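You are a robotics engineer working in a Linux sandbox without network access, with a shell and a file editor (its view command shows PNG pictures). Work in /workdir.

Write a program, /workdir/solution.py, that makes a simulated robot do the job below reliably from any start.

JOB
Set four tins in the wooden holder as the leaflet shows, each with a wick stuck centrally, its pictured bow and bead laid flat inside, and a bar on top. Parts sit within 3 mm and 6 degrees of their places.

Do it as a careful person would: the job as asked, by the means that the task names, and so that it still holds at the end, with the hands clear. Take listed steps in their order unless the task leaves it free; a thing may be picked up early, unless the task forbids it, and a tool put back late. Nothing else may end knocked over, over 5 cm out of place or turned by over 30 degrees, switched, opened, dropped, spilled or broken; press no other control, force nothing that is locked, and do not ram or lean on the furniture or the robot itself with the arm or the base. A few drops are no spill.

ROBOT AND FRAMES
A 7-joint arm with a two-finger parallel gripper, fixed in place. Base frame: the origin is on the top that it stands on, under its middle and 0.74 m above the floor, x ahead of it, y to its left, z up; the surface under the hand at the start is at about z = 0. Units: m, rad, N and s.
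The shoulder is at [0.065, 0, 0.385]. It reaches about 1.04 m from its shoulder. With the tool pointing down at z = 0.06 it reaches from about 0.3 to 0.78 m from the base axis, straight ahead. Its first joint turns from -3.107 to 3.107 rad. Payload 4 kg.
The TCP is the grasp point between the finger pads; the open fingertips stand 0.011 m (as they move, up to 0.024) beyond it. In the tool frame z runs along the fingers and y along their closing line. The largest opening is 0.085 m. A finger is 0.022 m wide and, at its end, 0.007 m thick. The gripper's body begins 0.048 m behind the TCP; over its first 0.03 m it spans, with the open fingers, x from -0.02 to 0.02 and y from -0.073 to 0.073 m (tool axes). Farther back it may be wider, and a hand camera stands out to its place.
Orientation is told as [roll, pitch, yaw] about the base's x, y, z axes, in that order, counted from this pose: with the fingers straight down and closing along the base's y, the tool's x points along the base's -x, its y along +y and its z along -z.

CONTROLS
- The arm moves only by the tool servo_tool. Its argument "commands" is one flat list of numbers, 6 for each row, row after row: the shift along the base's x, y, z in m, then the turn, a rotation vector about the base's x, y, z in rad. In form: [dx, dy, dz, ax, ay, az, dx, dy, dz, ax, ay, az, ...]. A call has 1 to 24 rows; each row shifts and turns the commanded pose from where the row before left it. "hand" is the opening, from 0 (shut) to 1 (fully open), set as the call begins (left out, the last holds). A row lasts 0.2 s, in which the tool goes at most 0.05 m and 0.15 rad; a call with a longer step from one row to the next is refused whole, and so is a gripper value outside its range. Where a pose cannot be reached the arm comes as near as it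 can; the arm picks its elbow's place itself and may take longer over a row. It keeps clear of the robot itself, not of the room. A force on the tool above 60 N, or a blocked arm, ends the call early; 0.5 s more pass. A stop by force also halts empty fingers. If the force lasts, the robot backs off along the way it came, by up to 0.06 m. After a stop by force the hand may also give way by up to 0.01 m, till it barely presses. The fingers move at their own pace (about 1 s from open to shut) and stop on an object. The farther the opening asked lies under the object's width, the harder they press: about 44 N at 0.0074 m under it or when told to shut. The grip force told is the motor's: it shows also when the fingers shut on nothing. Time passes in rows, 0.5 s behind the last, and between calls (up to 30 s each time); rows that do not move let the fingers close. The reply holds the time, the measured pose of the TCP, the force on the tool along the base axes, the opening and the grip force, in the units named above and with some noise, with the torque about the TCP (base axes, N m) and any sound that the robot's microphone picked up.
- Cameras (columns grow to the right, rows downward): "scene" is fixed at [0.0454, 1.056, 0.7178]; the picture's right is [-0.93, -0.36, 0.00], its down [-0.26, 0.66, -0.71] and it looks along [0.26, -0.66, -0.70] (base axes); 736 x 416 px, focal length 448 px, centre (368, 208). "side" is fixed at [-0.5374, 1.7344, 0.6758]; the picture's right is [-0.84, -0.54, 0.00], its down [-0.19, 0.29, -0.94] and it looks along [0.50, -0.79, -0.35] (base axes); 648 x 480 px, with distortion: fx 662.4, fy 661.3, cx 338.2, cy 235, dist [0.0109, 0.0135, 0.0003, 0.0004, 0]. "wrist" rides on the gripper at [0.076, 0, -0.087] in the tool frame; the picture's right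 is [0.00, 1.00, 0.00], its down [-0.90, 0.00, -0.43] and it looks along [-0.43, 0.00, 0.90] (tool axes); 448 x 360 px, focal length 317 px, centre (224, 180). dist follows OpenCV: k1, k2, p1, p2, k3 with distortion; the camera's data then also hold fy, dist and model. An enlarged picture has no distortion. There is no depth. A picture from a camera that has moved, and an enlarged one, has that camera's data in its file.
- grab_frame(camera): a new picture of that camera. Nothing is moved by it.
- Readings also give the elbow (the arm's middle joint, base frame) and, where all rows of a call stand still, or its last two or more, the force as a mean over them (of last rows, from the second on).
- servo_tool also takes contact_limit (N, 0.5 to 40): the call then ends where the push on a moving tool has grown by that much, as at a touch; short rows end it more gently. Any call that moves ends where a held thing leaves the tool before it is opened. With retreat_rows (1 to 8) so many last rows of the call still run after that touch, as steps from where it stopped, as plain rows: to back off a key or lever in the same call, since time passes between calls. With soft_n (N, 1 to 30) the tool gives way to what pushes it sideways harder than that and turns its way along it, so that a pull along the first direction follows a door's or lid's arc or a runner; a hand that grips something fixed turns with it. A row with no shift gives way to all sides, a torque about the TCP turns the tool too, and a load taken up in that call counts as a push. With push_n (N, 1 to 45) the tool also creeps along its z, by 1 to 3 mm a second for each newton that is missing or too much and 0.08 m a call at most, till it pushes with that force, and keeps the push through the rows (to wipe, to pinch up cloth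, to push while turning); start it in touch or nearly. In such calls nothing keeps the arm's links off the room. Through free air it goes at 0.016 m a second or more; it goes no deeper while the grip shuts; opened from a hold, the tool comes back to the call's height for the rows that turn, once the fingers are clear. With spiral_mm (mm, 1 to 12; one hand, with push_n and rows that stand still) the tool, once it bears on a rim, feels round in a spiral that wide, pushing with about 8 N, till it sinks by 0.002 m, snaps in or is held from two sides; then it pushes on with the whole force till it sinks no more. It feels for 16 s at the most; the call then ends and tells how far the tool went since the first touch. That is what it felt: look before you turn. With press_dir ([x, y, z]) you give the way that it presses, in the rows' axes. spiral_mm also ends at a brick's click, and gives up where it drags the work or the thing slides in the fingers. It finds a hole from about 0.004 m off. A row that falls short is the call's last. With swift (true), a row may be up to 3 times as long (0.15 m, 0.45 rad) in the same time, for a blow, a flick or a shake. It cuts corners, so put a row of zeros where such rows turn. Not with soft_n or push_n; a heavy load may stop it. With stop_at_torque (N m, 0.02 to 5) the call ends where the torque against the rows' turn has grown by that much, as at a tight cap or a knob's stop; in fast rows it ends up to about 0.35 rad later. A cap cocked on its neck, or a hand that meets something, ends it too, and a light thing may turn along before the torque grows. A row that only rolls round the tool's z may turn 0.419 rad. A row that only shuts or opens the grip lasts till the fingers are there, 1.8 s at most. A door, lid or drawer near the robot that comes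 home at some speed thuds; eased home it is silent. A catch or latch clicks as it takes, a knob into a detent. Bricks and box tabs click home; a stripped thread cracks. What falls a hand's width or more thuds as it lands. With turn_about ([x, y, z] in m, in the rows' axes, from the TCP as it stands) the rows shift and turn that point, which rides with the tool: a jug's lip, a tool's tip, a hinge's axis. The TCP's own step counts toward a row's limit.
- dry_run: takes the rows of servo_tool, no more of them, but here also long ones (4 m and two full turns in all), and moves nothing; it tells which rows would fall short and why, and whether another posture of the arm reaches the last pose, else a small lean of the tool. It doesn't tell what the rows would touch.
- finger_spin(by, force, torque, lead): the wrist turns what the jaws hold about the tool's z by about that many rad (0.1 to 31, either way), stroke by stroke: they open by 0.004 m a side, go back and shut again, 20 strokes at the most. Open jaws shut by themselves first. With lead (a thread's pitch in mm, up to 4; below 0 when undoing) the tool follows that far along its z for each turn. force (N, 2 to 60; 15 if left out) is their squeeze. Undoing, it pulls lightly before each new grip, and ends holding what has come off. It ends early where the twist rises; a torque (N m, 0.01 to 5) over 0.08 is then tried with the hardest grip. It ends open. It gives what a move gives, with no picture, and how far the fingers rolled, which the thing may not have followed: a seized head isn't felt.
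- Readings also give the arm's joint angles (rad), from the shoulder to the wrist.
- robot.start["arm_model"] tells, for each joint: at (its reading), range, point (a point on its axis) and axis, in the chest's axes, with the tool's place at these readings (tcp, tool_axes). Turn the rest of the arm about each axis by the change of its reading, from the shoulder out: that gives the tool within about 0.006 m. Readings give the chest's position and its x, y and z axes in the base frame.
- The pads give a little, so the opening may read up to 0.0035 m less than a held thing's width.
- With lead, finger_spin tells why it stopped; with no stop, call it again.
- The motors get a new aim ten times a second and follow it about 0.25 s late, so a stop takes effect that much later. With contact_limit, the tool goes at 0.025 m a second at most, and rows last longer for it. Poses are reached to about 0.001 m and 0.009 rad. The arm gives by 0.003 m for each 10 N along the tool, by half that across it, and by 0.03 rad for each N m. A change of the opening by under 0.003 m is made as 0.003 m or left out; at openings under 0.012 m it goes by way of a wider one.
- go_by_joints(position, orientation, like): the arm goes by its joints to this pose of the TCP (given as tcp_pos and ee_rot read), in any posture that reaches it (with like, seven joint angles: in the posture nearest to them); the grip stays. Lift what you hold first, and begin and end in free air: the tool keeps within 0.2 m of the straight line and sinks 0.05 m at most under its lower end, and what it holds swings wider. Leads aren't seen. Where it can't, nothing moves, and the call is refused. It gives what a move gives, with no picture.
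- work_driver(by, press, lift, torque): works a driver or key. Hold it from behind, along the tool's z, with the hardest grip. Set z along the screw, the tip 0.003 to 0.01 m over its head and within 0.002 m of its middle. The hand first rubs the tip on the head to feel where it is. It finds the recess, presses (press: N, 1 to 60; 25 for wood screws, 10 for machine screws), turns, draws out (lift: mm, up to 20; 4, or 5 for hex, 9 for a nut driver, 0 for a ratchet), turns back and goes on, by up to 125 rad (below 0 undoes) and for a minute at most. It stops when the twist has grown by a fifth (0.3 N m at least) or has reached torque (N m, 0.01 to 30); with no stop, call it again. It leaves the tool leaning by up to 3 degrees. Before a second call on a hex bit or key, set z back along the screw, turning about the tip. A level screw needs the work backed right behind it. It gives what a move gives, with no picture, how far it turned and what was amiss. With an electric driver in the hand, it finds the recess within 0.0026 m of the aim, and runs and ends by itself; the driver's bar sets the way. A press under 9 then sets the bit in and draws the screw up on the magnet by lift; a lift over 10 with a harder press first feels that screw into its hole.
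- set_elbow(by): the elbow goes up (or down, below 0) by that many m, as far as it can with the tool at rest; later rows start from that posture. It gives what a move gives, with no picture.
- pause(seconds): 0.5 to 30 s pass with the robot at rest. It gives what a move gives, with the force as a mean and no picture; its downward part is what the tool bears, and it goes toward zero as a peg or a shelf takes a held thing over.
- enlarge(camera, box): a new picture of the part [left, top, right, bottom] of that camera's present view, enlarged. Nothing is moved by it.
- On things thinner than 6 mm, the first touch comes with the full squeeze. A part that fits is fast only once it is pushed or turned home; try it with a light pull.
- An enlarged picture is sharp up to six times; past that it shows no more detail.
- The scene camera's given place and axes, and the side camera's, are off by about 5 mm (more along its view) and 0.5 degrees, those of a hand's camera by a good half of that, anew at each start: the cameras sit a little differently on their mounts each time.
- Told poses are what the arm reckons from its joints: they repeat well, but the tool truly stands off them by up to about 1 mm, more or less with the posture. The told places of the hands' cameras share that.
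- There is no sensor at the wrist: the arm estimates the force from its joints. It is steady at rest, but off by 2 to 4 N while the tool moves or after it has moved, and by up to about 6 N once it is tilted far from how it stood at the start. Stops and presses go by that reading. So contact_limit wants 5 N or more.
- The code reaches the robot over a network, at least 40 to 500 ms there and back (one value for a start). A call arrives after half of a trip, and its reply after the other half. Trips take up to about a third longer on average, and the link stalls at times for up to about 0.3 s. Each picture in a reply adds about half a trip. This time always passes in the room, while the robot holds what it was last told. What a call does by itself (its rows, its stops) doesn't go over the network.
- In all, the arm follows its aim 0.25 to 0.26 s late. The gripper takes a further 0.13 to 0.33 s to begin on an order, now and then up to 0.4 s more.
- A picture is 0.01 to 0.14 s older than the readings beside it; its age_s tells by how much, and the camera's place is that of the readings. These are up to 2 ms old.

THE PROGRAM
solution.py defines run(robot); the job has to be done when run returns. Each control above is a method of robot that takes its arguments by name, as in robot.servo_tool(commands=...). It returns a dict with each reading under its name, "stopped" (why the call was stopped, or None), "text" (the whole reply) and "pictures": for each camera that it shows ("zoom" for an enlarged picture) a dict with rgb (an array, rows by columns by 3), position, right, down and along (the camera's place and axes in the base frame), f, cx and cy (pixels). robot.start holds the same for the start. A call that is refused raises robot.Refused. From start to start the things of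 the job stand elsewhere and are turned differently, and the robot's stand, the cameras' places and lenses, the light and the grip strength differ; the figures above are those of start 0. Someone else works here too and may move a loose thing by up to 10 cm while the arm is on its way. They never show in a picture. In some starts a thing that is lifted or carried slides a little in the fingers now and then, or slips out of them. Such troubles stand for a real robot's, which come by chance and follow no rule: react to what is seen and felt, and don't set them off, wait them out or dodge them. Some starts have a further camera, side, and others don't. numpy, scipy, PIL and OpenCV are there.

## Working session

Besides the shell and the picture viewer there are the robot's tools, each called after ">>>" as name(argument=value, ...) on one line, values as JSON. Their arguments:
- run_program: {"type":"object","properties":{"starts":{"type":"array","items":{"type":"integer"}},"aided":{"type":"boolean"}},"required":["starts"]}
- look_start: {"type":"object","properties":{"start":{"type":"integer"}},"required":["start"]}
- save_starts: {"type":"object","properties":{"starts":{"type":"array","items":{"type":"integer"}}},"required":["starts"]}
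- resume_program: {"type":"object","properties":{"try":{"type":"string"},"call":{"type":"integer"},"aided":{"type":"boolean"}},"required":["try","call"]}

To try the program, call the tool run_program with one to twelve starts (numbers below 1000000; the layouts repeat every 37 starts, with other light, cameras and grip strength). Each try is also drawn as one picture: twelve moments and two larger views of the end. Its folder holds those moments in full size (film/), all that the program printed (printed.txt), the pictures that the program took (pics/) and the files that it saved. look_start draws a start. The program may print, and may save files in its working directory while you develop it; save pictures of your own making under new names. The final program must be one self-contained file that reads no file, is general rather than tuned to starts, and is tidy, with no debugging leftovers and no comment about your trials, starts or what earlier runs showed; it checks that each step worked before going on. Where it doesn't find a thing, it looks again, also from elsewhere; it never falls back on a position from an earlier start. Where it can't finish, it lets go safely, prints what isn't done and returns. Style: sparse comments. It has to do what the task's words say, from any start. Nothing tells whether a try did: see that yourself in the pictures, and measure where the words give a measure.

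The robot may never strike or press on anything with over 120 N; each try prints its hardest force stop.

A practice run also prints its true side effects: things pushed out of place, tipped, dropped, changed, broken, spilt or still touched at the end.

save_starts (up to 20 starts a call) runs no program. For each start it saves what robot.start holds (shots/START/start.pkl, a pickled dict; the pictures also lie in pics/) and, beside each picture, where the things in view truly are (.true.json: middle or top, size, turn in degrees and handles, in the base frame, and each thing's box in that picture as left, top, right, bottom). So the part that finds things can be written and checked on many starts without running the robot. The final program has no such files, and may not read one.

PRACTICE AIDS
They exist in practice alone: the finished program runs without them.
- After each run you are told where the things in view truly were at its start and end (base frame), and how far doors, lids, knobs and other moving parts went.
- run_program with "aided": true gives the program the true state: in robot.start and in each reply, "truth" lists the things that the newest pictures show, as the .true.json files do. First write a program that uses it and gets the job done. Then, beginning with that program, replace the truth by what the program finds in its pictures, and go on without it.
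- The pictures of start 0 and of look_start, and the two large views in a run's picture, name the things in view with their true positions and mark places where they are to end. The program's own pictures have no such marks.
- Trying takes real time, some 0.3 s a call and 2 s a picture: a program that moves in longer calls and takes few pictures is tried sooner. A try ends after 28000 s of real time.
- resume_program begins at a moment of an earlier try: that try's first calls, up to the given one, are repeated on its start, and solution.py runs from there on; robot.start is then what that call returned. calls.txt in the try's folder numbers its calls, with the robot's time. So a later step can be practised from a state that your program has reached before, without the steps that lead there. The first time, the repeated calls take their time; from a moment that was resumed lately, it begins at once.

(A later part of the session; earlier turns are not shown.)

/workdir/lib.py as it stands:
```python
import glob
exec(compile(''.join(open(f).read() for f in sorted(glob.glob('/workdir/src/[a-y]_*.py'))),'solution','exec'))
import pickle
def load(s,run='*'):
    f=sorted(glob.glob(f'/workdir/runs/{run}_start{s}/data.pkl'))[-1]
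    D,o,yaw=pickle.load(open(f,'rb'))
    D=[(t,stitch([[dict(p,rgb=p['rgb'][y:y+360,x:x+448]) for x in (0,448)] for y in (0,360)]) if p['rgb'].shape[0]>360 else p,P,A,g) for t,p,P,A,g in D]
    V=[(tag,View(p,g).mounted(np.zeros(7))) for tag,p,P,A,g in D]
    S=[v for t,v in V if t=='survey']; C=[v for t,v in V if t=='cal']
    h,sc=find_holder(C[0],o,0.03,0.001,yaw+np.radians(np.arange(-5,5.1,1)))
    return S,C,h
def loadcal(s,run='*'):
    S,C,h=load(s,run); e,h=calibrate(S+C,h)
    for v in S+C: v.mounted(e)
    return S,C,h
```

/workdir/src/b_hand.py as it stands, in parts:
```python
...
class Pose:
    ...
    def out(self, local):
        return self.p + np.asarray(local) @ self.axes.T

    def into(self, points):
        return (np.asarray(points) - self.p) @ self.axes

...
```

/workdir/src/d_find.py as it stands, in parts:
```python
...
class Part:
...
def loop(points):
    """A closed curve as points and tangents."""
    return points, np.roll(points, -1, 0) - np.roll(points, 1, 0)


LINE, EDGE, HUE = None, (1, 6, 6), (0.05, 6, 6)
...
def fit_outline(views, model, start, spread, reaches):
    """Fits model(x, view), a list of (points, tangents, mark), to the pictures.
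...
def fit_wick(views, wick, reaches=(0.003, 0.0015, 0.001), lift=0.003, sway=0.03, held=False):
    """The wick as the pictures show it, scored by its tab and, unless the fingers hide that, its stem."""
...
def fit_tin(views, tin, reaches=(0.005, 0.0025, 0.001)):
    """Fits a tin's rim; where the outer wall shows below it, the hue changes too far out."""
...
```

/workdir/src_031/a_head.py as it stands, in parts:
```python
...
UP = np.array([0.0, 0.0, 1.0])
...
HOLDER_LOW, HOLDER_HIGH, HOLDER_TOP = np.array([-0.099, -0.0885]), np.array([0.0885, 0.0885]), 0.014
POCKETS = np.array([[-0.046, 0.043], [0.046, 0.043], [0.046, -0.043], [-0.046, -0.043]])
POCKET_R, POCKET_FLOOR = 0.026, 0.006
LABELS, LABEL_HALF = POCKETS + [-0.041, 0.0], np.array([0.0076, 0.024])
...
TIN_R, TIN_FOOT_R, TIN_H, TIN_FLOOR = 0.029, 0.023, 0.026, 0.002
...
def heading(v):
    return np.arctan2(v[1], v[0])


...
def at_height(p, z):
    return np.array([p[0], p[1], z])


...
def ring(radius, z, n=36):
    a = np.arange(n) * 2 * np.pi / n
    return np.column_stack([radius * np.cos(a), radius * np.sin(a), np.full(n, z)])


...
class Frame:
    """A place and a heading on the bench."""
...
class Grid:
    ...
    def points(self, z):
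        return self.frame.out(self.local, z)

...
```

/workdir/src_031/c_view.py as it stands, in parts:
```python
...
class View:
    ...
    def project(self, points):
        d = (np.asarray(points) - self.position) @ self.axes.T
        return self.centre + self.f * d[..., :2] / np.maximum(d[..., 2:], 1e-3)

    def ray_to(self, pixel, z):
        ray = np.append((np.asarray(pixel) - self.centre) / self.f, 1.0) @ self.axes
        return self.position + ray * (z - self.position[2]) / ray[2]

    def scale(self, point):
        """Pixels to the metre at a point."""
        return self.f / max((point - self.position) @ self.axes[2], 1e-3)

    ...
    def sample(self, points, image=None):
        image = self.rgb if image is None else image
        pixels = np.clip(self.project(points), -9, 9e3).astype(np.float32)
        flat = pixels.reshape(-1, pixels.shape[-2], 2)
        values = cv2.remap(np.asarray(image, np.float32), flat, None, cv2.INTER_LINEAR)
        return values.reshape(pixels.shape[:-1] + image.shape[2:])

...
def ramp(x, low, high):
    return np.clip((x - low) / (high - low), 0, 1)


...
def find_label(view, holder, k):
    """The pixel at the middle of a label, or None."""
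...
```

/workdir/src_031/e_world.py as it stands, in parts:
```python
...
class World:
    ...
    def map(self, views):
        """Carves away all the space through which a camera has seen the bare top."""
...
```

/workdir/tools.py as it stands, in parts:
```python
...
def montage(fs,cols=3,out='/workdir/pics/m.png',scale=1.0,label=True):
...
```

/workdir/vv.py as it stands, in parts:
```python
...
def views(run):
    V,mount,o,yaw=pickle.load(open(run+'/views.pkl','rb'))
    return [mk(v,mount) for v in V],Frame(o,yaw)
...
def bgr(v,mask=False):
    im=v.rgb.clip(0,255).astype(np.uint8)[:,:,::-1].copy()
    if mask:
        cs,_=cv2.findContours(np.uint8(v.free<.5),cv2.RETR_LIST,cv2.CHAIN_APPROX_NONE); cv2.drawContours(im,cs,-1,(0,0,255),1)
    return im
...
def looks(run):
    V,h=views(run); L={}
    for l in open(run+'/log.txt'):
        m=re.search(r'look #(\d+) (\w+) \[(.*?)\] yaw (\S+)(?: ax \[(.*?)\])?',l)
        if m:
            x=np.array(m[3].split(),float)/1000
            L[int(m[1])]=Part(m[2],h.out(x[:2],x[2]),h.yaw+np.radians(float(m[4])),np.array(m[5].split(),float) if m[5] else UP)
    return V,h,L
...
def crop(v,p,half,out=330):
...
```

```bash
cd /workdir && ./lg 038 4 230 | grep -n -E "INSPECT #[0-9]+ 0|PLAN 0|lifts|!!" | head -50
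```

```text
4:126s PLAN 0 tin [-85.58 189.09 0. ] yaw 0.0 sc 0.83 cost 0.0 DTrue RFalse lean [ 0. -0. 0.] twist -0.05 w 0.072
10:188s INSPECT #3 0 | tin [ 0.03 -0.53] 0.0 m0.18 s1.00 t0
32:279s PLAN 0 wick [118.45 -1.7 0. ] yaw 0.0 ax [-0. 0. 1.] sc 0.97 cost 0.0 DTrue RFalse lean [ 0. -0. 0.] twist -0.13 w 0.018
46:325s lifts True
47:334s INSPECT #25 0 | tin [ 0.18 -0.02] 0.0 m0.06 s1.00 t0 | wick [-1.94 0.93] 0.0 m0.78 s1.00 t0
58:368s lifts False
65:387s lifts True
85:443s lifts True
116:567s lifts True
118:575s PLAN 0 bow [ 5.59 -146.16 4. ] yaw -4.3 sc 0.79 cost 0.0 DTrue RFalse lean [ 0. -0. 0.] twist -1.02 w 0.032
125:617s INSPECT #70 0 | tin [ 0.25 -0.45] 0.0 m0.17 s1.00 t0 | wick [-2.01 0.28] 0.0 m0.79 s1.00 t0 | bow [10.69 -0.49] 0.9 m0.64 s0.92 t0
174:877s PLAN 0 bead [-123.25 -182.82 4. ] yaw -139.6 sc 0.82 cost 0.17 DTrue RFalse lean [-1. 5. 0.] twist 2.25 w 0.022
184:930s INSPECT #108 0 | tin [-0.19 0.29] 0.0 m0.12 s1.00 t0 | wick [-3.22 1.66] 0.0 m1.21 s0.89 t0 | bow [12.32 -0.24] -4.5 m1.15 s0.92 t0 | bead [-15.81 0.68] 0.0 m1.09 s0.95 t0
187:950s INSPECT #110 0 | tin [-0.47 0.37] 0.0 m0.20 s1.00 t0 | wick [-3.35 1.47] 0.0 m1.22 s0.88 t0 | bow [9.12 0.68] -1.3 m0.49 s0.92 t0 | bead [-15.72 0.7 ] 0.0 m1.06 s0.95 t0
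190:970s INSPECT #112 0 | tin [-0.44 0.34] 0.0 m0.18 s1.00 t0 | wick [-3.45 1.42] 0.0 m1.24 s0.88 t0 | bow [9.75 1.29] 0.0 m0.62 s0.93 t0 | bead [-15.74 0.66] 0.0 m1.07 s0.95 t0
237:1166s PLAN 0 bar [132.92 121.48 0. ] yaw 9.4 sc 0.71 cost 0.0 DTrue RFalse lean [ 0. -0. 0.] twist -0.85 w 0.026
245:1199s INSPECT #148 0 | tin [-0.33 0.35] 0.0 m0.16 s0.86 t0 | wick [-3.34 1.43] 0.0 m1.21 s0.88 t1 | bow [9.86 1.3 ] 0.0 m0.64 s0.93 t0 | bead [-15.63 0.67] 0.0 m1.03 s0.95 t0 | bar [-1.53 0.44] 0.3 m0.53 s0.99 t0
270:!! bar 4: no bar was found
287:!! Not done: wick 1, bead 1, bead 2, bead 3, bead 4
288:!! real 740
```

```bash
cd /workdir && ./lg 038 4 200 | sed -n '174,190p'; ./tr 038 4 1 2000 | awk '$2+0>=895 && $2+0<=925' | cut -c1-170
```

```text
877s PLAN 0 bead [-123.25 -182.82 4. ] yaw -139.6 sc 0.82 cost 0.17 DTrue RFalse lean [-1. 5. 0.] twist 2.25 w 0.022
892s look #102 bead [-122.88 -183.24 4. ] yaw -139.6 sc 0.96 d [ 0.37 -0.43] 0.0 TRUE [-121.94 -181.97 11. ] yaw -4 tilt 0
895s feel [ -0.93 0.01 -14.21] False z 33.9 F [ 2.1 -1. 1. ]
900s took gap 0.0141 18.5 q [ 1. 0.7 -0.1 2.4 0.2 0.1 2. ]
911s look #103 tin [-44.78 42.8 6. ] yaw 0.0 sc 1.00 d [0.97 0.25] 0.0 TRUE [-45.03 44.06 19. ] yaw 83 tilt 0
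911s look #104 bead [-60.7 43.22 72.58] yaw 28.2 sc 0.94 d [-0.1 -0.04] 0.0 TRUE [-61.03 44.05 80. ] yaw 164 tilt 0
916s glide left -0.06
918s feel [-0. -0. -9.] True z 38.3 F [-2.1 -1.4 2.2]
918s look #105 tin [-44.62 43.2 6. ] yaw 0.0 sc 1.00 d [0.17 0.4 ] 0.0 TRUE [-45.03 44.06 19. ] yaw 83 tilt 0
918s look #106 bead [-59.18 44.61 8. ] yaw 28.2 sc 0.72 d [-0.17 0.1 ] 0.0 TRUE [-59.03 45.05 16. ] yaw 164 tilt 0
930s INSPECT #108 0 | tin [-0.19 0.29] 0.0 m0.12 s1.00 t0 | wick [-3.22 1.66] 0.0 m1.21 s0.89 t0 | bow [12.32 -0.24] -4.5 m1.15 s0.92 t0 | bead [-15.81 0.68] 0.0 m1.09 s0.95 t0
940s feel [-0. -0. -8.] True z 39.7 F [ 0.1 -1.2 1.9]
944s glide left -0.51
950s INSPECT #110 0 | tin [-0.47 0.37] 0.0 m0.20 s1.00 t0 | wick [-3.35 1.47] 0.0 m1.22 s0.88 t0 | bow [9.12 0.68] -1.3 m0.49 s0.92 t0 | bead [-15.72 0.7 ] 0.0 m1.06 s0.95 t0
962s feel [-0. -0. -8.] True z 39.7 F [-0.8 -0.9 2.6]
964s glide left 0.11
970s INSPECT #112 0 | tin [-0.44 0.34] 0.0 m0.18 s1.00 t0 | wick [-3.45 1.42] 0.0 m1.24 s0.88 t0 | bow [9.75 1.29] 0.0 m0.62 s0.93 t0 | bead [-15.74 0.66] 0.0 m1.07 s0.95 t0
700 895s 5 [-0.9 0 -14.2 0 0 0] -> [155.5 264.3 34.8] [4 87 263] q [1.08 0.87 -0.08 2.35 0.23 -0.03 2.04] F [2 -1 1] 0.0217 
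701 897s 1 [0 0 0 0 0 0] -> [155.5 264.4 34.9] [4 87 263] q [1.08 0.87 -0.08 2.35 0.23 -0.03 2.04] F [2 -1 1] 0.0141 
702 898s 2 [0 0 0 0 0 0] -> [155.5 264.4 35] [4 87 263] q [1.08 0.87 -0.08 2.35 0.23 -0.03 2.04] F [2 -1 1] 0.0141 
703 899s 3 [0 0 12 0 0 0] -> [155.8 264.6 47.1] [4 87 263] q [1.07 0.83 -0.1 2.35 0.23 0.01 2.04] F [0 -1 -0] 0.0141 
704 900s 3 [2.5 0.7 29.9 0 0 0] -> [158.5 264.9 77.4] [5 87 263] q [1.03 0.74 -0.14 2.35 0.24 0.12 2.04] F [0 -0 0] 0.0141 
705 906s 24 [61.2 171 19.4 -37.3 -158.8 -2545.1] -> [218.8 436.2 96.9] [30 26 -2285] q [1.64 0.87 0.61 1.83 -0.73 0.65 0.25] F [-0 -1 1] 0.0141 
706 908s 10 [12 56 6.2 58 -43.3 -808.8] -> [230.9 491.9 103.6] [0 91 -3091] q [1.77 1.01 0.85 1.65 -0.86 0.85 -0.56] F [-1 -2 2] 0.0141 
707 911s set_e 1 [0 0 0 0 0 0] -> [231 492 103.6] [0 91 -3091] q [1.39 0.86 0.17 1.63 -0.07 0.63 -1.17] F [-3 -3 0] 0.0141 
710 912s 1 [3.3 0.1 0 0 0 0] -> [234.4 491.7 103] [0 91 -3091] q [1.38 0.86 0.17 1.62 -0.07 0.63 -1.16] F [-2 -2 -0] 0.0141 
711 914s 6 [-0.1 0.4 -61 0 0 0] -> [234.1 492.4 41.8] [2 91 -3091] q [1.38 0.98 0.16 1.62 -0.09 0.52 -1.16] F [-1 -1 2] 0.0141 
712 915s 1 [-0.4 0 0 0 0 0] -> [234.1 492.6 42.1] [0 91 -3091] q [1.38 0.98 0.16 1.62 -0.09 0.52 -1.16] F [-1 -1 2] 0.0141 
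713 916s 1 [-1.3 0 0 0 0 0] -> [232.6 492.7 41.9] [2 91 -3091] q [1.38 0.98 0.16 1.62 -0.09 0.52 -1.17] F [-1 -0 2] 0.0141 
714 917s 3 [0 0 -9 0 0 0] -> [232.6 493.2 39.3] [0 91 -3091] q [1.38 0.99 0.16 1.62 -0.09 0.51 -1.17] F [-1 -1 2] 0.0141 stopped in row 3: the force on the tool changed b
715 918s 3 [0 0 -6.4 0 0 0] -> [232.6 493.3 39.2] [2 91 -3091] q [1.38 0.99 0.16 1.62 -0.09 0.52 -1.17] F [-2 -1 2] 0.0137 stopped in row 3: the force on the tool changed
718 920s 1 [0 0 0 0 0 0] -> [232.1 492.6 39.3] [2 91 -3100] q [1.38 0.99 0.16 1.62 -0.09 0.51 -1.17] F [1 -2 1] 0.0167 
719 921s 1 [0 0 0 0 0 0] -> [232.2 492.6 39.3] [2 93 -3100] q [1.38 0.99 0.16 1.62 -0.09 0.51 -1.17] F [1 -2 1] 0.0167 
720 922s 5 [0 0 12 0 0 0] -> [233.1 492.5 51] [2 93 -3100] q [1.38 0.96 0.16 1.62 -0.09 0.53 -1.17] F [-0 -2 -0] 0.0167 
721 924s 5 [0 0 58 0 0 0] -> [232.6 492.3 109.4] [0 93 -3100] q [1.39 0.85 0.18 1.62 -0.08 0.65 -1.17] F [-1 -0 -0] 0.0167 
```

```bash
cd /workdir && python - <<'E'
from vv import *
V,h=views('runs/038_start4')
ims=[]
for k in (70,103,105,106,108,110):
    im=bgr(V[k]); cv2.putText(im,str(k),(3,14),0,.5,(0,255,255)); ims.append(im)
montage(ims,3,scale=1.0)
E
```

```text
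(no output)
```

View /workdir/pics/m.png

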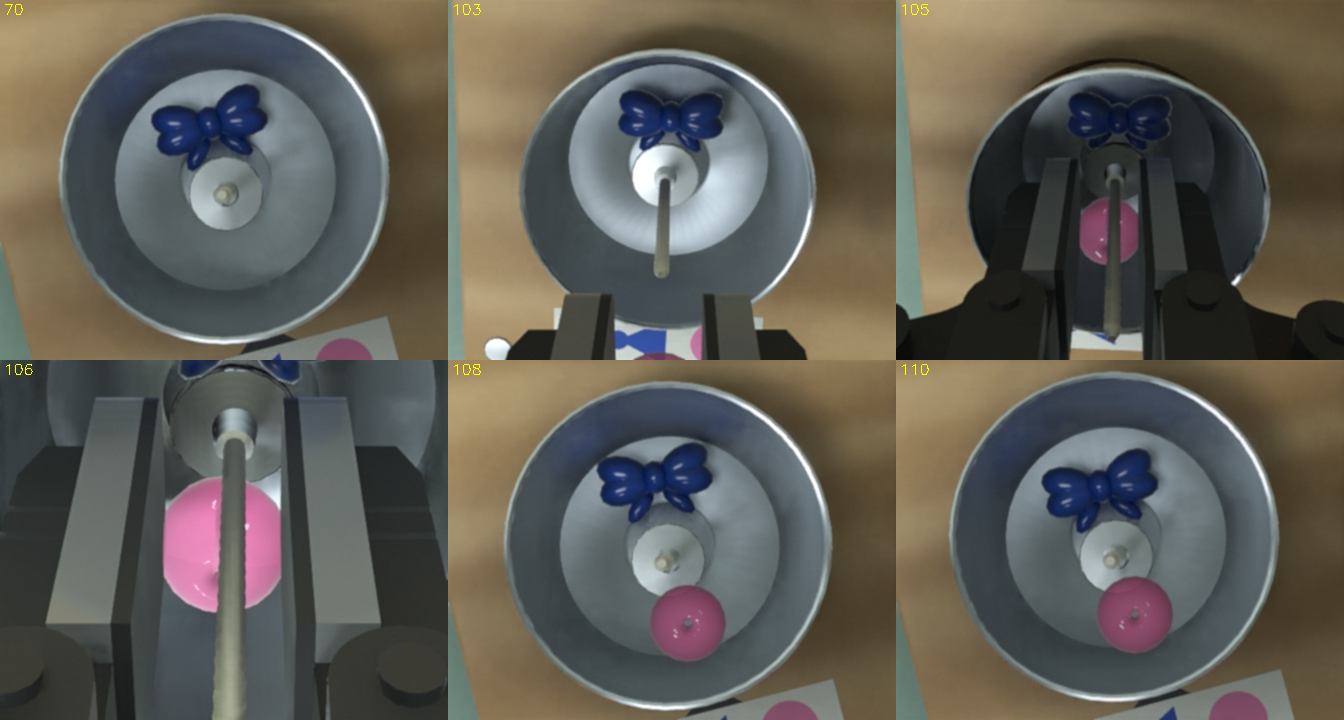

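```bash
cd /workdir && cat exp/bias.py; cat lib.py tools.py | head -40; python - <<'E'
from vv import *
V,h,L=looks('runs/041_start5')
print(len(V),{k:(p.kind) for k,p in L.items()})
E
head -c 2500 runs/041_start5/log.txt
```

```text
def experiment(job,log):
    arm=job.arm; h=job.world.holder; arm.open_to(FULL_GAP)
    for k in (0,1):
        tin,wick=job.done['tin'][k],job.done['wick'][k]; f=Frame(job.world.pocket(k),h.yaw)
        for side in (0,90,180,270):
            for slant,dist in ((0,.205),(-25,.205),(25,.205)):
                pose=camera_pose(job.world.pocket(k),dist,h.yaw+np.radians(side),np.radians(slant))
                if not within_reach(pose) or job.world.obstacles()(pose,FULL_GAP)<0.01: continue
                job.travel(pose); lab=h.out(LABELS[k],HOLDER_TOP)
                v=job.close_up(lab,0.036); px=find_label(v,h,k)
                off=f.into(f.origin+v.ray_to(px,HOLDER_TOP)-lab) if px is not None else np.full(2,np.nan)
                v=job.close_up(tin.middle+0.01*UP,0.042)
                t=fit_tin([v],tin); w=fit_wick([v],wick,(0.002,0.001,0.0007),lift=0.0001,sway=0.001,held=True); w2=fit_wick([v],wick,lift=0.0001,sway=0.05)
                log(k,side,slant,'cam',f.into(v.position)*1000,'lab',off*1000,'tin-lab',(f.into(t.foot)-off)*1000,'wick-tin',(f.into(w.foot)-f.into(t.foot))*1000,'tip-tin',(f.into(w2.foot+WICK_H*w2.axis)-f.into(t.foot))*1000,round(t.score,2),round(w.score,2))
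    bar=min(job.world.of('bar'),key=lambda b:apart(b.foot,h.origin))
    for flip in (0,np.pi):
        f=bar.frame; ax=tool_axes(bar.yaw+flip); arm.open_to(0.04)
        for back,aside in ((0.065,0.05),(0.065,0),(0.03,0),(0.0,0)):
            pose=pad_on(bar.foot+0.004*UP,ax,0.014).backed(back).moved(-aside*ax[:,0])
            if not within_reach(pose): continue
            if back==0.065: job.travel(pose)
            else: arm.follow(line(arm.pose,pose))
            b=job.look_at(bar); log('BAR',round(flip),back,aside,f.into(b.foot)*1000,b.score)
        arm.shift(0.06*UP)
import glob
exec(compile(''.join(open(f).read() for f in sorted(glob.glob('/workdir/src/[a-y]_*.py'))),'solution','exec'))
import pickle
def load(s,run='*'):
    f=sorted(glob.glob(f'/workdir/runs/{run}_start{s}/data.pkl'))[-1]
    D,o,yaw=pickle.load(open(f,'rb'))
    D=[(t,stitch([[dict(p,rgb=p['rgb'][y:y+360,x:x+448]) for x in (0,448)] for y in (0,360)]) if p['rgb'].shape[0]>360 else p,P,A,g) for t,p,P,A,g in D]
    V=[(tag,View(p,g).mounted(np.zeros(7))) for tag,p,P,A,g in D]
    S=[v for t,v in V if t=='survey']; C=[v for t,v in V if t=='cal']
    h,sc=find_holder(C[0],o,0.03,0.001,yaw+np.radians(np.arange(-5,5.1,1)))
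    return S,C,h
def loadcal(s,run='*'):
    S,C,h=load(s,run); e,h=calibrate(S+C,h)
    for v in S+C: v.mounted(e)
    return S,C,h
import json,pickle,glob,numpy as np,cv2
def truth(s):
    T={}
    for f in glob.glob(f'shots/{s}/pics/*.true.json'):
        for t in json.load(open(f))['things']:
            T[(t['name'],tuple(t['centre']))]=t
    return list(T.values())
def start(s): return pickle.load(open(f'shots/{s}/start.pkl','rb'))
def montage(fs,cols=3,out='/workdir/pics/m.png',scale=1.0,label=True):
    ims=[]
    for f in fs:
        im=cv2.imread(f) if isinstance(f,str) else f
        im=im.copy()
        if scale!=1: im=cv2.resize(im,None,fx=scale,fy=scale,interpolation=cv2.INTER_AREA if scale<1 else cv2.INTER_CUBIC)
        if label and isinstance(f,str): cv2.putText(im,f.split('/')[-1][:-4],(3,12),0,0.4,(0,255,255),1)
        ims.append(im)
    h=max(i.shape[0] for i in ims); w=max(i.shape[1] for i in ims)
    rows=(len(ims)+cols-1)//cols
    M=np.zeros((rows*h,cols*w,3),np.uint8)
    for k,i in enumerate(ims): M[k//cols*h:k//cols*h+i.shape[0],k%cols*w:k%cols*w+i.shape[1]]=i
    cv2.imwrite(out,M)
def pic(f):
    d=json.load(open(f[:-4]+'.json'))
    for k in ('position','right','down','along'): d[k]=np.array(d[k])
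    d['rgb']=cv2.imread(f)[:,:,::-1].copy()
38 {30: 'bar', 31: 'bar', 32: 'bar', 33: 'bar', 34: 'bar', 35: 'bar', 36: 'bar', 37: 'bar'}
519s 0 0 0 cam [ 0.27 -0.78] lab [-0.16 -0.26] tin-lab [ 0.55 -0.53] wick-tin [-2.28  0.4 ] tip-tin [-2.4   0.44] 1.0 1.0
523s 0 0 -25 cam [87.81 -1.74] lab [-0.09 -0.08] tin-lab [ 0.87 -0.43] wick-tin [-3.16 -0.21] tip-tin [-3.83  0.21] 1.0 0.97
528s 0 90 0 cam [0.13 0.72] lab [-0.02 -0.02] tin-lab [ 0.44 -0.47] wick-tin [-2.4   0.23] tip-tin [-2.44  0.22] 1.0 1.0
532s 0 90 -25 cam [ 1.41 87.78] lab [-0.06  0.1 ] tin-lab [0.21 0.62] wick-tin [-2.42 -1.03] tip-tin [-2.59 -0.67] 1.0 0.84
540s 0 180 0 cam [1.06 1.82] lab [-0.18  0.35] tin-lab [ 0.47 -0.47] wick-tin [-2.51  0.21] tip-tin [-2.56  0.2 ] 1.0 1.0
543s 0 180 -25 cam [-88.12   0.87] lab [-0.12  0.2 ] tin-lab [-0.73 -0.23] wick-tin [-1.42 -0.41] tip-tin [-0.73  0.05] 1.0 0.98
556s 1 0 0 cam [ 0.45 -0.43] lab [-0.01 -0.15] tin-lab [-0.4  -0.56] wick-tin [-2.17  0.47] tip-tin [-2.12  0.49] 1.0 1.0
560s 1 0 -25 cam [87.92 -0.19] lab [nan nan] tin-lab [nan nan] wick-tin [-2.86 -0.25] tip-tin [-3.27  0.02] 1.0 0.96
564s 1 0 25 cam [-87.78  -0.56] lab [ 0.17 -0.31] tin-lab [-1.45 -0.24] wick-tin [-1.15 -0.07] tip-tin [-0.41 -0.15] 1.0 0.97
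570s 1 90 0 cam [ 1.57 -0.03] lab [-0.01 -0.02] tin-lab [-0.44 -0.46] wick-tin [-1.82  0.2 ] tip-tin [-1.88  0.21] 1.0 1.0
590s   UNFLIP [1.182, 0.457, -0.021, 2.049, 0.017, 0.641, 0.408]
593s 1 90 -25 cam [ 1.92 86.92] lab [-0.05 -0.11] tin-lab [-0.44  0.57] wick-tin [-2.   -0.53] tip-tin [-2.31 -0.2 ] 1.0 0.84
599s 1 90 25 cam [  1.29 -88.17] lab [ 0.18 -0.08] tin-lab [-0.36 -0.86] wick-tin [-2.27  0.5 ] tip-tin [-2.21  1.26] 1.0 0.98
619s   UNFLIP [1.216, 0.452, 0.026, 2.056, -0.017, 0.634, 2.265]
622s 1 180 0 cam [0.66 1.15] lab [-0.17  0.21] tin-lab [-0.47 -0.5 ] wick-tin [-1.91  0.14] tip-tin [-1.97  0.14] 1.0 1.0
626s 1 180 -25 cam [-87.4   1. ] lab [0.11 0.09] tin-lab [-1.33 -0.14] wick-tin [-1.21 -0.21] tip-tin [-0.49 -0.08] 1.0 0.98
639s 1 270 -25 cam [ -0.81 -88.82] lab [-0.4   0.04] tin-lab [-0.42 -0.94] wick-tin [-2.14  0.52] tip-tin [-2.27  1.37] 1.0 0.99
653s   look #30 bar [138.61  13.4    0.  ] yaw 151.0 sc 1.00 d [-0.22  0.28] -0.2 TRUE [138.47  12.61   6.  ] yaw 61 tilt 0
653s BAR 0 0.065 0.05 [ 0.32 -0.14] 1.0
656s   look #31 bar [138.4   13.67   0.  ] yaw 151.0 sc 1.00 d [-0.43  0.55] -0.2 TRUE [138.47  12.61   6.  ] yaw 61 tilt 0
656s BAR 0 0.065 0 [ 0.64 -0.28] 1.0
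657s   look #32 bar [138.11  13.57   0.  ] yaw 151.0 sc 1.00 d [-0.71  0.45] -0.2 TRUE [138.47  12.61   6.  ] yaw 61 tilt 0
657s BAR 0 0.03 0 [ 0.84 -0.05] 1.0
659s   look #33 bar [138.
```

```bash
cd /workdir && python - <<'E'
from vv import *
V,h=views('runs/041_start5')
ims=[]
# pocket 0: views (0,1) top, (2,3) -25
def lab(v,k):
    px=find_label(v,h,k); 
    return None if px is None else v.ray_to(px,HOLDER_TOP)-h.out(LABELS[k],HOLDER_TOP)
tin=Part('tin',h.out(POCKETS[0],POCKET_FLOOR))
t0=fit_tin([V[1]],tin); base=t0.foot-lab(V[0],0)
for i in (3,11):
    v=V[i]; f=base+lab(V[i-1],0)
    d=at_height(v.position-f,0); d/=np.linalg.norm(d)
    for w in (d,np.cross(UP,d),-d):
        im,mark=crop(v,f+w*TIN_R+TIN_H*UP,0.006,440)
        mark(f+ring(TIN_R,TIN_H,200),(0,255,0)); mark(f+ring(TIN_R,TIN_H-0.002,200),(0,0,255)); ims.append(im)
montage(ims,3)
print(V[3].rgb.shape,V[3].scale(f))
E
```

```text
(360, 448, 3) 3855.4986509347714
```

View /workdir/pics/m.png

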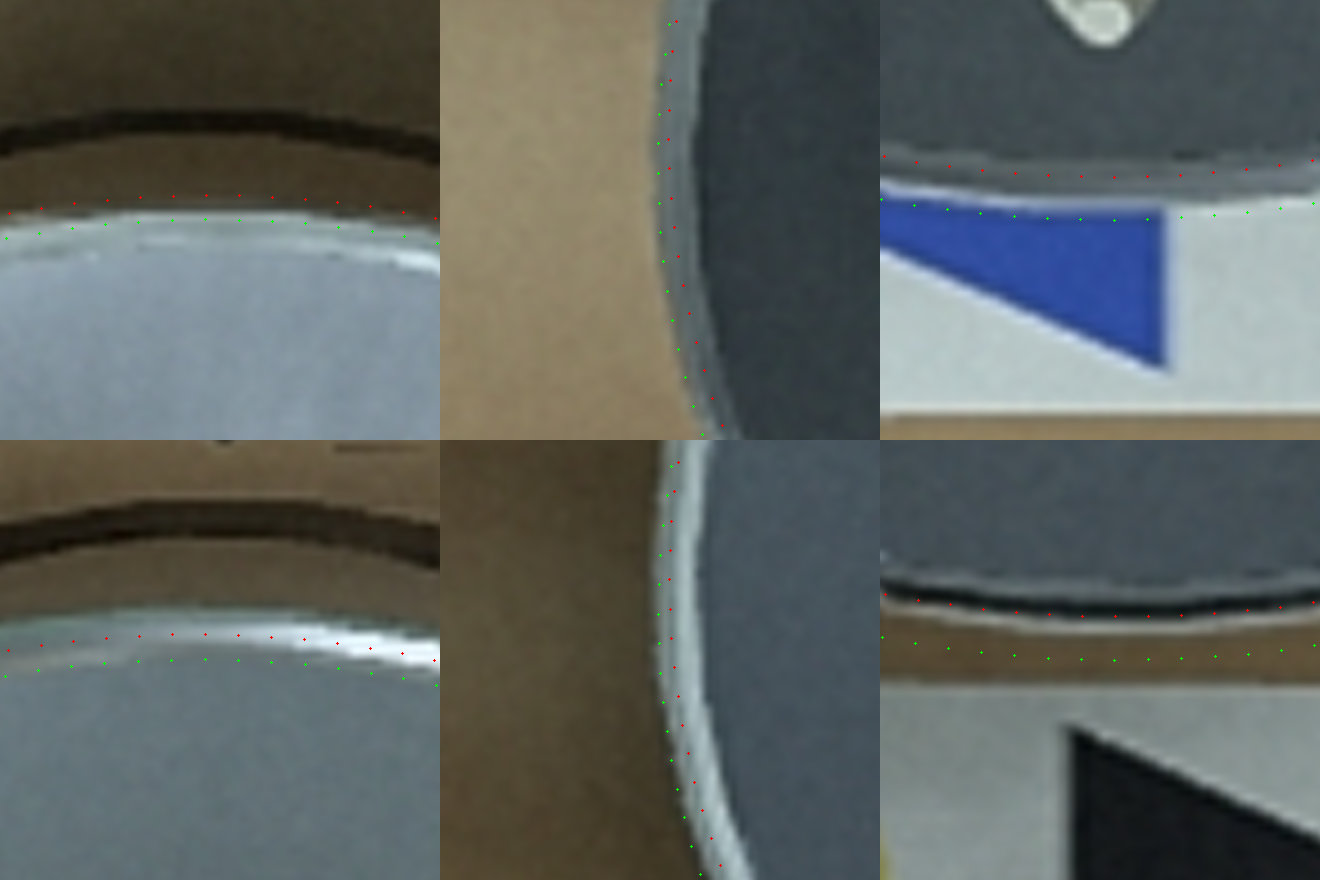

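```bash
cd /workdir && cat > t_tin.py <<'E'
from vv import *
import lib
def trace2(view, points, tangents, reach, white, wl=0.0):
    pixels = view.project(points)
    along = view.project(points + 1e-4 * tangents / np.linalg.norm(tangents, axis=1, keepdims=True)) - pixels
    scale, step = view.scale(points.mean(0)), 0.0002
    length = np.linalg.norm(along, axis=1)
    normals = along[:, ::-1] * [1, -1] / (length[:, None] + 1e-9)
    pad, n = 13, int(round(reach / step))
    offsets = np.arange(-n - pad, n + pad + 1) * step
    probes = np.float32(np.clip(pixels[:, None] + normals[:, None] * (offsets * scale)[:, None], -9, 9e3))
    rgb = cv2.remap(cv2.GaussianBlur(view.rgb,(0,0),0.7), probes, None, cv2.INTER_LINEAR)/white
    rgb=rgb/(rgb.mean((1,2),keepdims=True)+10)
    tone=np.dstack([rgb.mean(-1),rgb[...,0]-rgb[...,1],rgb[...,2]-rgb[...,1]])
    usable = cv2.remap(view.free, probes, None, cv2.INTER_LINEAR).min(1) > 0.99
    width = max(2, int(round(1 / scale / step)))
    strength = ((np.roll(tone, width, 1) - np.roll(tone, -width, 1)) ** 2 * (wl,6,6)).sum(-1)
    strength, offsets = np.sqrt(np.maximum(strength, 0))[:, pad - 1:1 - pad], offsets[pad - 1:1 - pad]
    tops = (strength[:, 1:-1] >= strength[:, :-2]) & (strength[:, 1:-1] >= strength[:, 2:])
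    k = 1 + np.argmax(tops * strength[:, 1:-1] * (1 - 0.6 * (offsets[1:-1] / reach) ** 2), axis=1)
    rows = np.arange(len(k))
    a, top, b = (strength[rows, k + d] for d in (-1, 0, 1))
    found = offsets[k] + step * np.clip(0.5 * (b - a) / np.maximum(2 * top - a - b, 1e-9), -1, 1)
    weights = tops[rows, k - 1] * ramp(top, 0.04, 0.14)
    return pixels + normals * (found * scale)[:, None], normals / scale, np.where(usable, weights, np.nan)
old=lib.trace
def tr(view,p,t,mark,reach):
    return trace2(view,p,t,reach,*mark[1:]) if isinstance(mark,list) else old(view,p,t,mark,reach)
lib.trace=tr
def fit(v,tin,mode,R=TIN_R,dz=0.0005,wl=0.0,reaches=(0.005,0.0025,0.001)):
    rim,along=loop(ring(R,TIN_H-dz,60))
    inner=v.sample(tin.foot+ring(0.02,TIN_H,40)); white=np.median(inner/inner.mean(-1,keepdims=True).clip(1),0)
    def model(x,view): return [(at_height(x,tin.foot[2])+rim,along,['lin',white,wl] if mode=='lin' else HUE if mode=='hue' else EDGE)]
    x,s=fit_outline([v],model,tin.foot[:2],np.array([.01,.01]),reaches)
    return replace(tin,foot=at_height(x,tin.foot[2]),score=s[0])
if __name__=='__main__':
  V,h=views('runs/041_start5')
  for name,kw in (('hue',dict(mode='hue')),('lin',dict(mode='lin')),('lin.05',dict(mode='lin',wl=.05))):
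    print(name)
    for i in range(1,30,2):
        k=0 if i<12 else 1; v=V[i]; f=Frame(h.out(POCKETS[k],POCKET_FLOOR),h.yaw)
        px=find_label(V[i-1],h,k)
        off=f.into(f.origin+V[i-1].ray_to(px,HOLDER_TOP)-h.out(LABELS[k],HOLDER_TOP)) if px is not None else np.full(2,np.nan)
        t=fit(v,Part('tin',f.origin),**kw)
        w=fit_wick([v],Part('wick',f.out([-.002,0],.008)),(0.002,0.001,0.0007),lift=0.0001,sway=0.001,held=True)
        print(k,np.round(f.into(v.position)*1000),'tin-lab',(f.into(t.foot)-off)*1000,'wick-lab',(f.into(w.foot)-off)*1000,'wick-tin',(f.into(w.foot)-f.into(t.foot))*1000,round(t.score,2))
E
python t_tin.py
```

```text
hue
0 [ 0. -1.] tin-lab [ 0.58 -0.54] wick-lab [-1.74 -0.13] wick-tin [-2.32  0.41] 1.0
0 [88. -2.] tin-lab [ 0.84 -0.43] wick-lab [-2.29 -0.65] wick-tin [-3.13 -0.22] 1.0
0 [0. 1.] tin-lab [ 0.47 -0.48] wick-lab [-1.96 -0.24] wick-tin [-2.43  0.24] 1.0
0 [ 1. 88.] tin-lab [0.2  0.59] wick-lab [-2.13 -0.18] wick-tin [-2.33 -0.77] 1.0
0 [1. 2.] tin-lab [ 0.49 -0.49] wick-lab [-2.04 -0.26] wick-tin [-2.53  0.23] 1.0
0 [-88.   1.] tin-lab [-0.71 -0.23] wick-lab [-2.17 -0.7 ] wick-tin [-1.46 -0.47] 1.0
1 [ 0. -0.] tin-lab [-0.36 -0.56] wick-lab [-2.57 -0.08] wick-tin [-2.21  0.48] 1.0
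1 [88. -0.] tin-lab [nan nan] wick-lab [nan nan] wick-tin [-2.83 -0.26] 0.99
1 [-88.  -1.] tin-lab [-1.42 -0.22] wick-lab [-2.65 -0.27] wick-tin [-1.23 -0.05] 1.0
1 [ 2. -0.] tin-lab [-0.42 -0.47] wick-lab [-2.26 -0.25] wick-tin [-1.85  0.21] 1.0
1 [ 2. 87.] tin-lab [-0.44  0.55] wick-lab [-2.43  0.06] wick-tin [-1.98 -0.49] 1.0
1 [  1. -88.] tin-lab [-0.32 -0.83] wick-lab [-2.63 -0.36] wick-tin [-2.31  0.47] 1.0
1 [1. 1.] tin-lab [-0.43 -0.52] wick-lab [-2.38 -0.36] wick-tin [-1.94  0.16] 1.0
1 [-87.   1.] tin-lab [-1.29 -0.12] wick-lab [-2.53 -0.35] wick-tin [-1.24 -0.23] 1.0
1 [ -1. -89.] tin-lab [-0.38 -0.89] wick-lab [-2.55 -0.42] wick-tin [-2.17  0.47] 1.0
lin
0 [ 0. -1.] tin-lab [ 0.25 -0.3 ] wick-lab [-1.74 -0.13] wick-tin [-1.99  0.17] 1.0
0 [88. -2.] tin-lab [ 0.58 -0.45] wick-lab [-2.29 -0.65] wick-tin [-2.87 -0.2 ] 1.0
0 [0. 1.] tin-lab [ 0.2  -0.35] wick-lab [-1.96 -0.24] wick-tin [-2.15  0.11] 1.0
0 [ 1. 88.] tin-lab [ 0.15 -0.35] wick-lab [-2.13 -0.18] wick-tin [-2.28  0.17] 1.0
0 [1. 2.] tin-lab [ 0.25 -0.23] wick-lab [-2.04 -0.26] wick-tin [-2.29 -0.02] 1.0
0 [-88.   1.] tin-lab [-0.43 -0.15] wick-lab [-2.17 -0.7 ] wick-tin [-1.73 -0.55] 1.0
1 [ 0. -0.] tin-lab [-0.7  -0.36] wick-lab [-2.57 -0.08] wick-tin [-1.87  0.28] 1.0
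1 [88. -0.] tin-lab [nan nan] wick-lab [nan nan] wick-tin [-2.54 -0.39] 0.99
1 [-88.  -1.] tin-lab [-0.84 -0.54] wick-lab [-2.65 -0.27] wick-tin [-1.81  0.27] 1.0
1 [ 2. -0.] tin-lab [-0.62 -0.41] wick-lab [-2.26 -0.25] wick-tin [-1.64  0.16] 1.0
1 [ 2. 87.] tin-lab [-0.87 -0.19] wick-lab [-2.43  0.06] wick-tin [-1.56  0.25] 1.0
1 [  1. -88.] tin-lab [-0.67 -0.56] wick-lab [-2.63 -0.36] wick-tin [-1.96  0.2 ] 1.0
1 [1. 1.] tin-lab [-0.74 -0.34] wick-lab [-2.38 -0.36] wick-tin [-1.64 -0.02] 1.0
1 [-87.   1.] tin-lab [-1.18 -0.15] wick-lab [-2.53 -0.35] wick-tin [-1.35 -0.2 ] 1.0
1 [ -1. -89.] tin-lab [-0.68 -0.67] wick-lab [-2.55 -0.42] wick-tin [-1.87  0.25] 1.0
lin.05
0 [ 0. -1.] tin-lab [ 0.25 -0.31] wick-lab [-1.74 -0.13] wick-tin [-1.99  0.18] 1.0
0 [88. -2.] tin-lab [ 0.57 -0.4 ] wick-lab [-2.29 -0.65] wick-tin [-2.86 -0.25] 1.0
0 [0. 1.] tin-lab [ 0.19 -0.35] wick-lab [-1.96 -0.24] wick-tin [-2.15  0.11] 1.0
0 [ 1. 88.] tin-lab [ 0.14 -0.2 ] wick-lab [-2.13 -0.18] wick-tin [-2.26  0.02] 1.0
0 [1. 2.] tin-lab [ 0.28 -0.25] wick-lab [-2.04 -0.26] wick-tin [-2.32 -0.01] 1.0
0 [-88.   1.] tin-lab [-0.46 -0.14] wick-lab [-2.17 -0.7 ] wick-tin [-1.71 -0.56] 1.0
1 [ 0. -0.] tin-lab [-0.7  -0.37] wick-lab [-2.57 -0.08] wick-tin [-1.87  0.29] 1.0
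1 [88. -0.] tin-lab [nan nan] wick-lab [nan nan] wick-tin [-2.35 -0.42] 1.0
1 [-88.  -1.] tin-lab [-1.25 -0.22] wick-lab [-2.65 -0.27] wick-tin [-1.4  -0.05] 1.0
1 [ 2. -0.] tin-lab [-0.68 -0.36] wick-lab [-2.26 -0.25] wick-tin [-1.59  0.11] 1.0
1 [ 2. 87.] tin-lab [-0.87 -0.01] wick-lab [-2.43  0.06] wick-tin [-1.56  0.07] 1.0
1 [  1. -88.] tin-lab [-0.56 -0.58] wick-lab [-2.63 -0.36] wick-tin [-2.07  0.22] 1.0
1 [1. 1.] tin-lab [-0.71 -0.35] wick-lab [-2.38 -0.36] wick-tin [-1.67 -0.01] 1.0
1 [-87.   1.] tin-lab [-1.19 -0.15] wick-lab [-2.53 -0.35] wick-tin [-1.34 -0.2 ] 1.0
1 [ -1. -89.] tin-lab [-0.62 -0.71] wick-lab [-2.55 -0.42] wick-tin [-1.94  0.3 ] 1.0
```

```bash
cd /workdir && cat > t_tin2.py <<'E'
from t_tin import *
import sys
from multiprocessing import Pool
def fit2(v,tin,rim_w=1,floor_w=1,R=TIN_R,dz=0.0005,Rf=0.0221,zf=TIN_FLOOR,reaches=(0.004,0.002,0.001),wl=0.0):
    rim,along=loop(ring(R,TIN_H-dz,60))
    inner=v.sample(tin.foot+ring(0.02,TIN_H,40)); white=np.median(inner/inner.mean(-1,keepdims=True).clip(1),0)
    fl,fa=loop(ring(Rf,zf,60)); eye=v.position-tin.foot
    ok=np.linalg.norm((fl+(eye-fl)*(TIN_H-zf)/(eye[2]-zf))[:,:2],axis=1)<0.0262
    def model(x,view):
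        o=at_height(x,tin.foot[2])
        return [(o+rim,along,['lin',white,wl])]*rim_w+[(o+fl[ok],fa[ok],EDGE)]*floor_w
    x,s=fit_outline([v],model,tin.foot[:2],np.array([.01,.01]),reaches)
    return replace(tin,foot=at_height(x,tin.foot[2]),score=s[0])
M={'hue':lambda v,t:fit(v,t,'hue'),'lin':lambda v,t:fit2(v,t,1,0),'floor':lambda v,t:fit2(v,fit2(v,t,1,0),0,1,reaches=(.0015,.001)),'both':lambda v,t:fit2(v,fit2(v,t,1,0),1,1,reaches=(.0015,.001))}
def go(s):
    run=f'runs/038_start{s}'; V,h=views(run); out=[]; top={}; kind=None
    for l in open(run+'/log.txt'):
        m=re.search(r'PLAN \S+ (\w+)',l)
        if m: kind=m[1]; first=True
        m=re.search(r'INSPECT #(\d+) (\d)',l)
        if m:
            n,k=int(m[1]),int(m[2]); px=find_label(V[n-1],h,k); off=V[n-1].ray_to(px,HOLDER_TOP)-h.out(LABELS[k],HOLDER_TOP)
            top[k]={a:f(V[n],Part('tin',h.out(POCKETS[k],POCKET_FLOOR))).foot-off for a,f in M.items()}
            out.append((s,'top',*[h.into(h.origin+top[k][a]-top[k]['both']) for a in M]))
        m=re.search(r'look #(\d+) tin \[(.*?)\]',l)
        if m and kind!='tin' and first:
            first=False
            x=np.array(m[2].split(),float)/1000; k=np.argmin(np.linalg.norm(POCKETS-x[:2],axis=1)); v=V[int(m[1])]
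            t=Part('tin',h.out(POCKETS[k],POCKET_FLOOR)); f=Frame(np.zeros(3),heading(v.position-t.foot))
            out.append((s,kind,*[f.into(M[a](v,t).foot-top[k][a]) for a in M]))
    return out
if __name__=='__main__':
    R=sum(Pool(6).map(go,range(6)),[])
    for kind in ('top','wick','bow','bead','bar'):
        for s in list(range(6))+[None]:
            A=np.array([r[2:] for r in R if r[1]==kind and s in(None,r[0])])*1000
            if len(A) and (s is None or kind in('top','wick')): print(kind,s,len(A),*[f'{a} {A[:,i].mean(0)} sd {A[:,i].std(0)} |' for i,a in enumerate(M)])
E
nproc; OMP_NUM_THREADS=1 python t_tin2.py
```

```text
2
top 0 24 hue [ 0.21 -0.01] sd [0.08 0.13] | lin [0.07 0.03] sd [0.07 0.08] | floor [-0.02 -0.01] sd [0.01 0.02] | both [ 0. -0.] sd [0. 0.] |
top 1 14 hue [0.12 0.01] sd [0.06 0.1 ] | lin [-0.01  0.07] sd [0.05 0.04] | floor [ 0.01 -0.03] sd [0.01 0.01] | both [0. 0.] sd [0. 0.] |
top 2 31 hue [ 0.02 -0.06] sd [0.13 0.07] | lin [-0.05  0.01] sd [0.04 0.03] | floor [ 0.01 -0.01] sd [0.01 0.01] | both [0. 0.] sd [0. 0.] |
top 3 29 hue [ 0.23 -0.06] sd [0.05 0.15] | lin [0.07 0.07] sd [0.03 0.05] | floor [-0.02 -0.03] sd [0.02 0.01] | both [-0.  0.] sd [0. 0.] |
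top 4 33 hue [ 0.06 -0.02] sd [0.11 0.1 ] | lin [-0.1   0.11] sd [0.06 0.04] | floor [ 0.02 -0.02] sd [0.02 0.01] | both [0. 0.] sd [0. 0.] |
top 5 31 hue [ 0.11 -0.08] sd [0.14 0.08] | lin [-0.09  0.02] sd [0.08 0.04] | floor [ 0.02 -0.01] sd [0.03 0.02] | both [-0. -0.] sd [0. 0.] |
top None 162 hue [ 0.12 -0.04] sd [0.13 0.11] | lin [-0.02  0.05] sd [0.09 0.06] | floor [ 0.01 -0.02] sd [0.03 0.02] | both [0. 0.] sd [0. 0.] |
wick 0 4 hue [0.52 0.36] sd [0.14 0.05] | lin [0.3  0.25] sd [0.16 0.09] | floor [0.41 0.28] sd [0.1  0.08] | both [0.36 0.29] sd [0.09 0.07] |
wick 1 4 hue [0.81 0.06] sd [0.31 0.08] | lin [ 0.58 -0.09] sd [0.26 0.16] | floor [-0.11 -0.07] sd [0.12 0.06] | both [0.56 0.06] sd [0.2  0.06] |
wick 2 4 hue [0.92 0.09] sd [0.21 0.2 ] | lin [0.66 0.  ] sd [0.21 0.16] | floor [-0.08 -0.08] sd [0.15 0.11] | both [0.6  0.09] sd [0.15 0.14] |
wick 3 4 hue [1.01 0.25] sd [0.11 0.06] | lin [0.74 0.01] sd [0.09 0.08] | floor [0.09 0.  ] sd [0.16 0.03] | both [0.75 0.07] sd [0.12 0.08] |
wick 4 4 hue [ 1.19 -0.21] sd [0.1  0.13] | lin [ 0.66 -0.34] sd [0.16 0.12] | floor [ 0.21 -0.27] sd [0.19 0.16] | both [ 0.5  -0.27] sd [0.15 0.15] |
wick 5 4 hue [0.65 0.08] sd [0.15 0.1 ] | lin [ 0.06 -0.1 ] sd [0.36 0.11] | floor [-0.18 -0.08] sd [0.09 0.05] | both [-0.03 -0.01] sd [0.17 0.08] |
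wick None 24 hue [0.85 0.1 ] sd [0.29 0.21] | lin [ 0.5  -0.04] sd [0.33 0.22] | floor [ 0.06 -0.04] sd [0.25 0.19] | both [0.46 0.04] sd [0.29 0.19] |
bow None 22 hue [ 0.59 -0.09] sd [0.3 0.3] | lin [ 0.4  -0.03] sd [0.38 0.26] | floor [0.22 0.06] sd [0.25 0.23] | both [0.25 0.04] sd [0.27 0.23] |
bead None 20 hue [0.47 0.  ] sd [0.28 0.31] | lin [0.09 0.06] sd [0.44 0.28] | floor [0.09 0.06] sd [0.23 0.27] | both [0.11 0.04] sd [0.23 0.26] |
bar None 19 hue [0.92 0.22] sd [0.27 0.32] | lin [0.63 0.06] sd [0.27 0.28] | floor [0.29 0.19] sd [0.26 0.18] | both [0.59 0.16] sd [0.29 0.22] |
```

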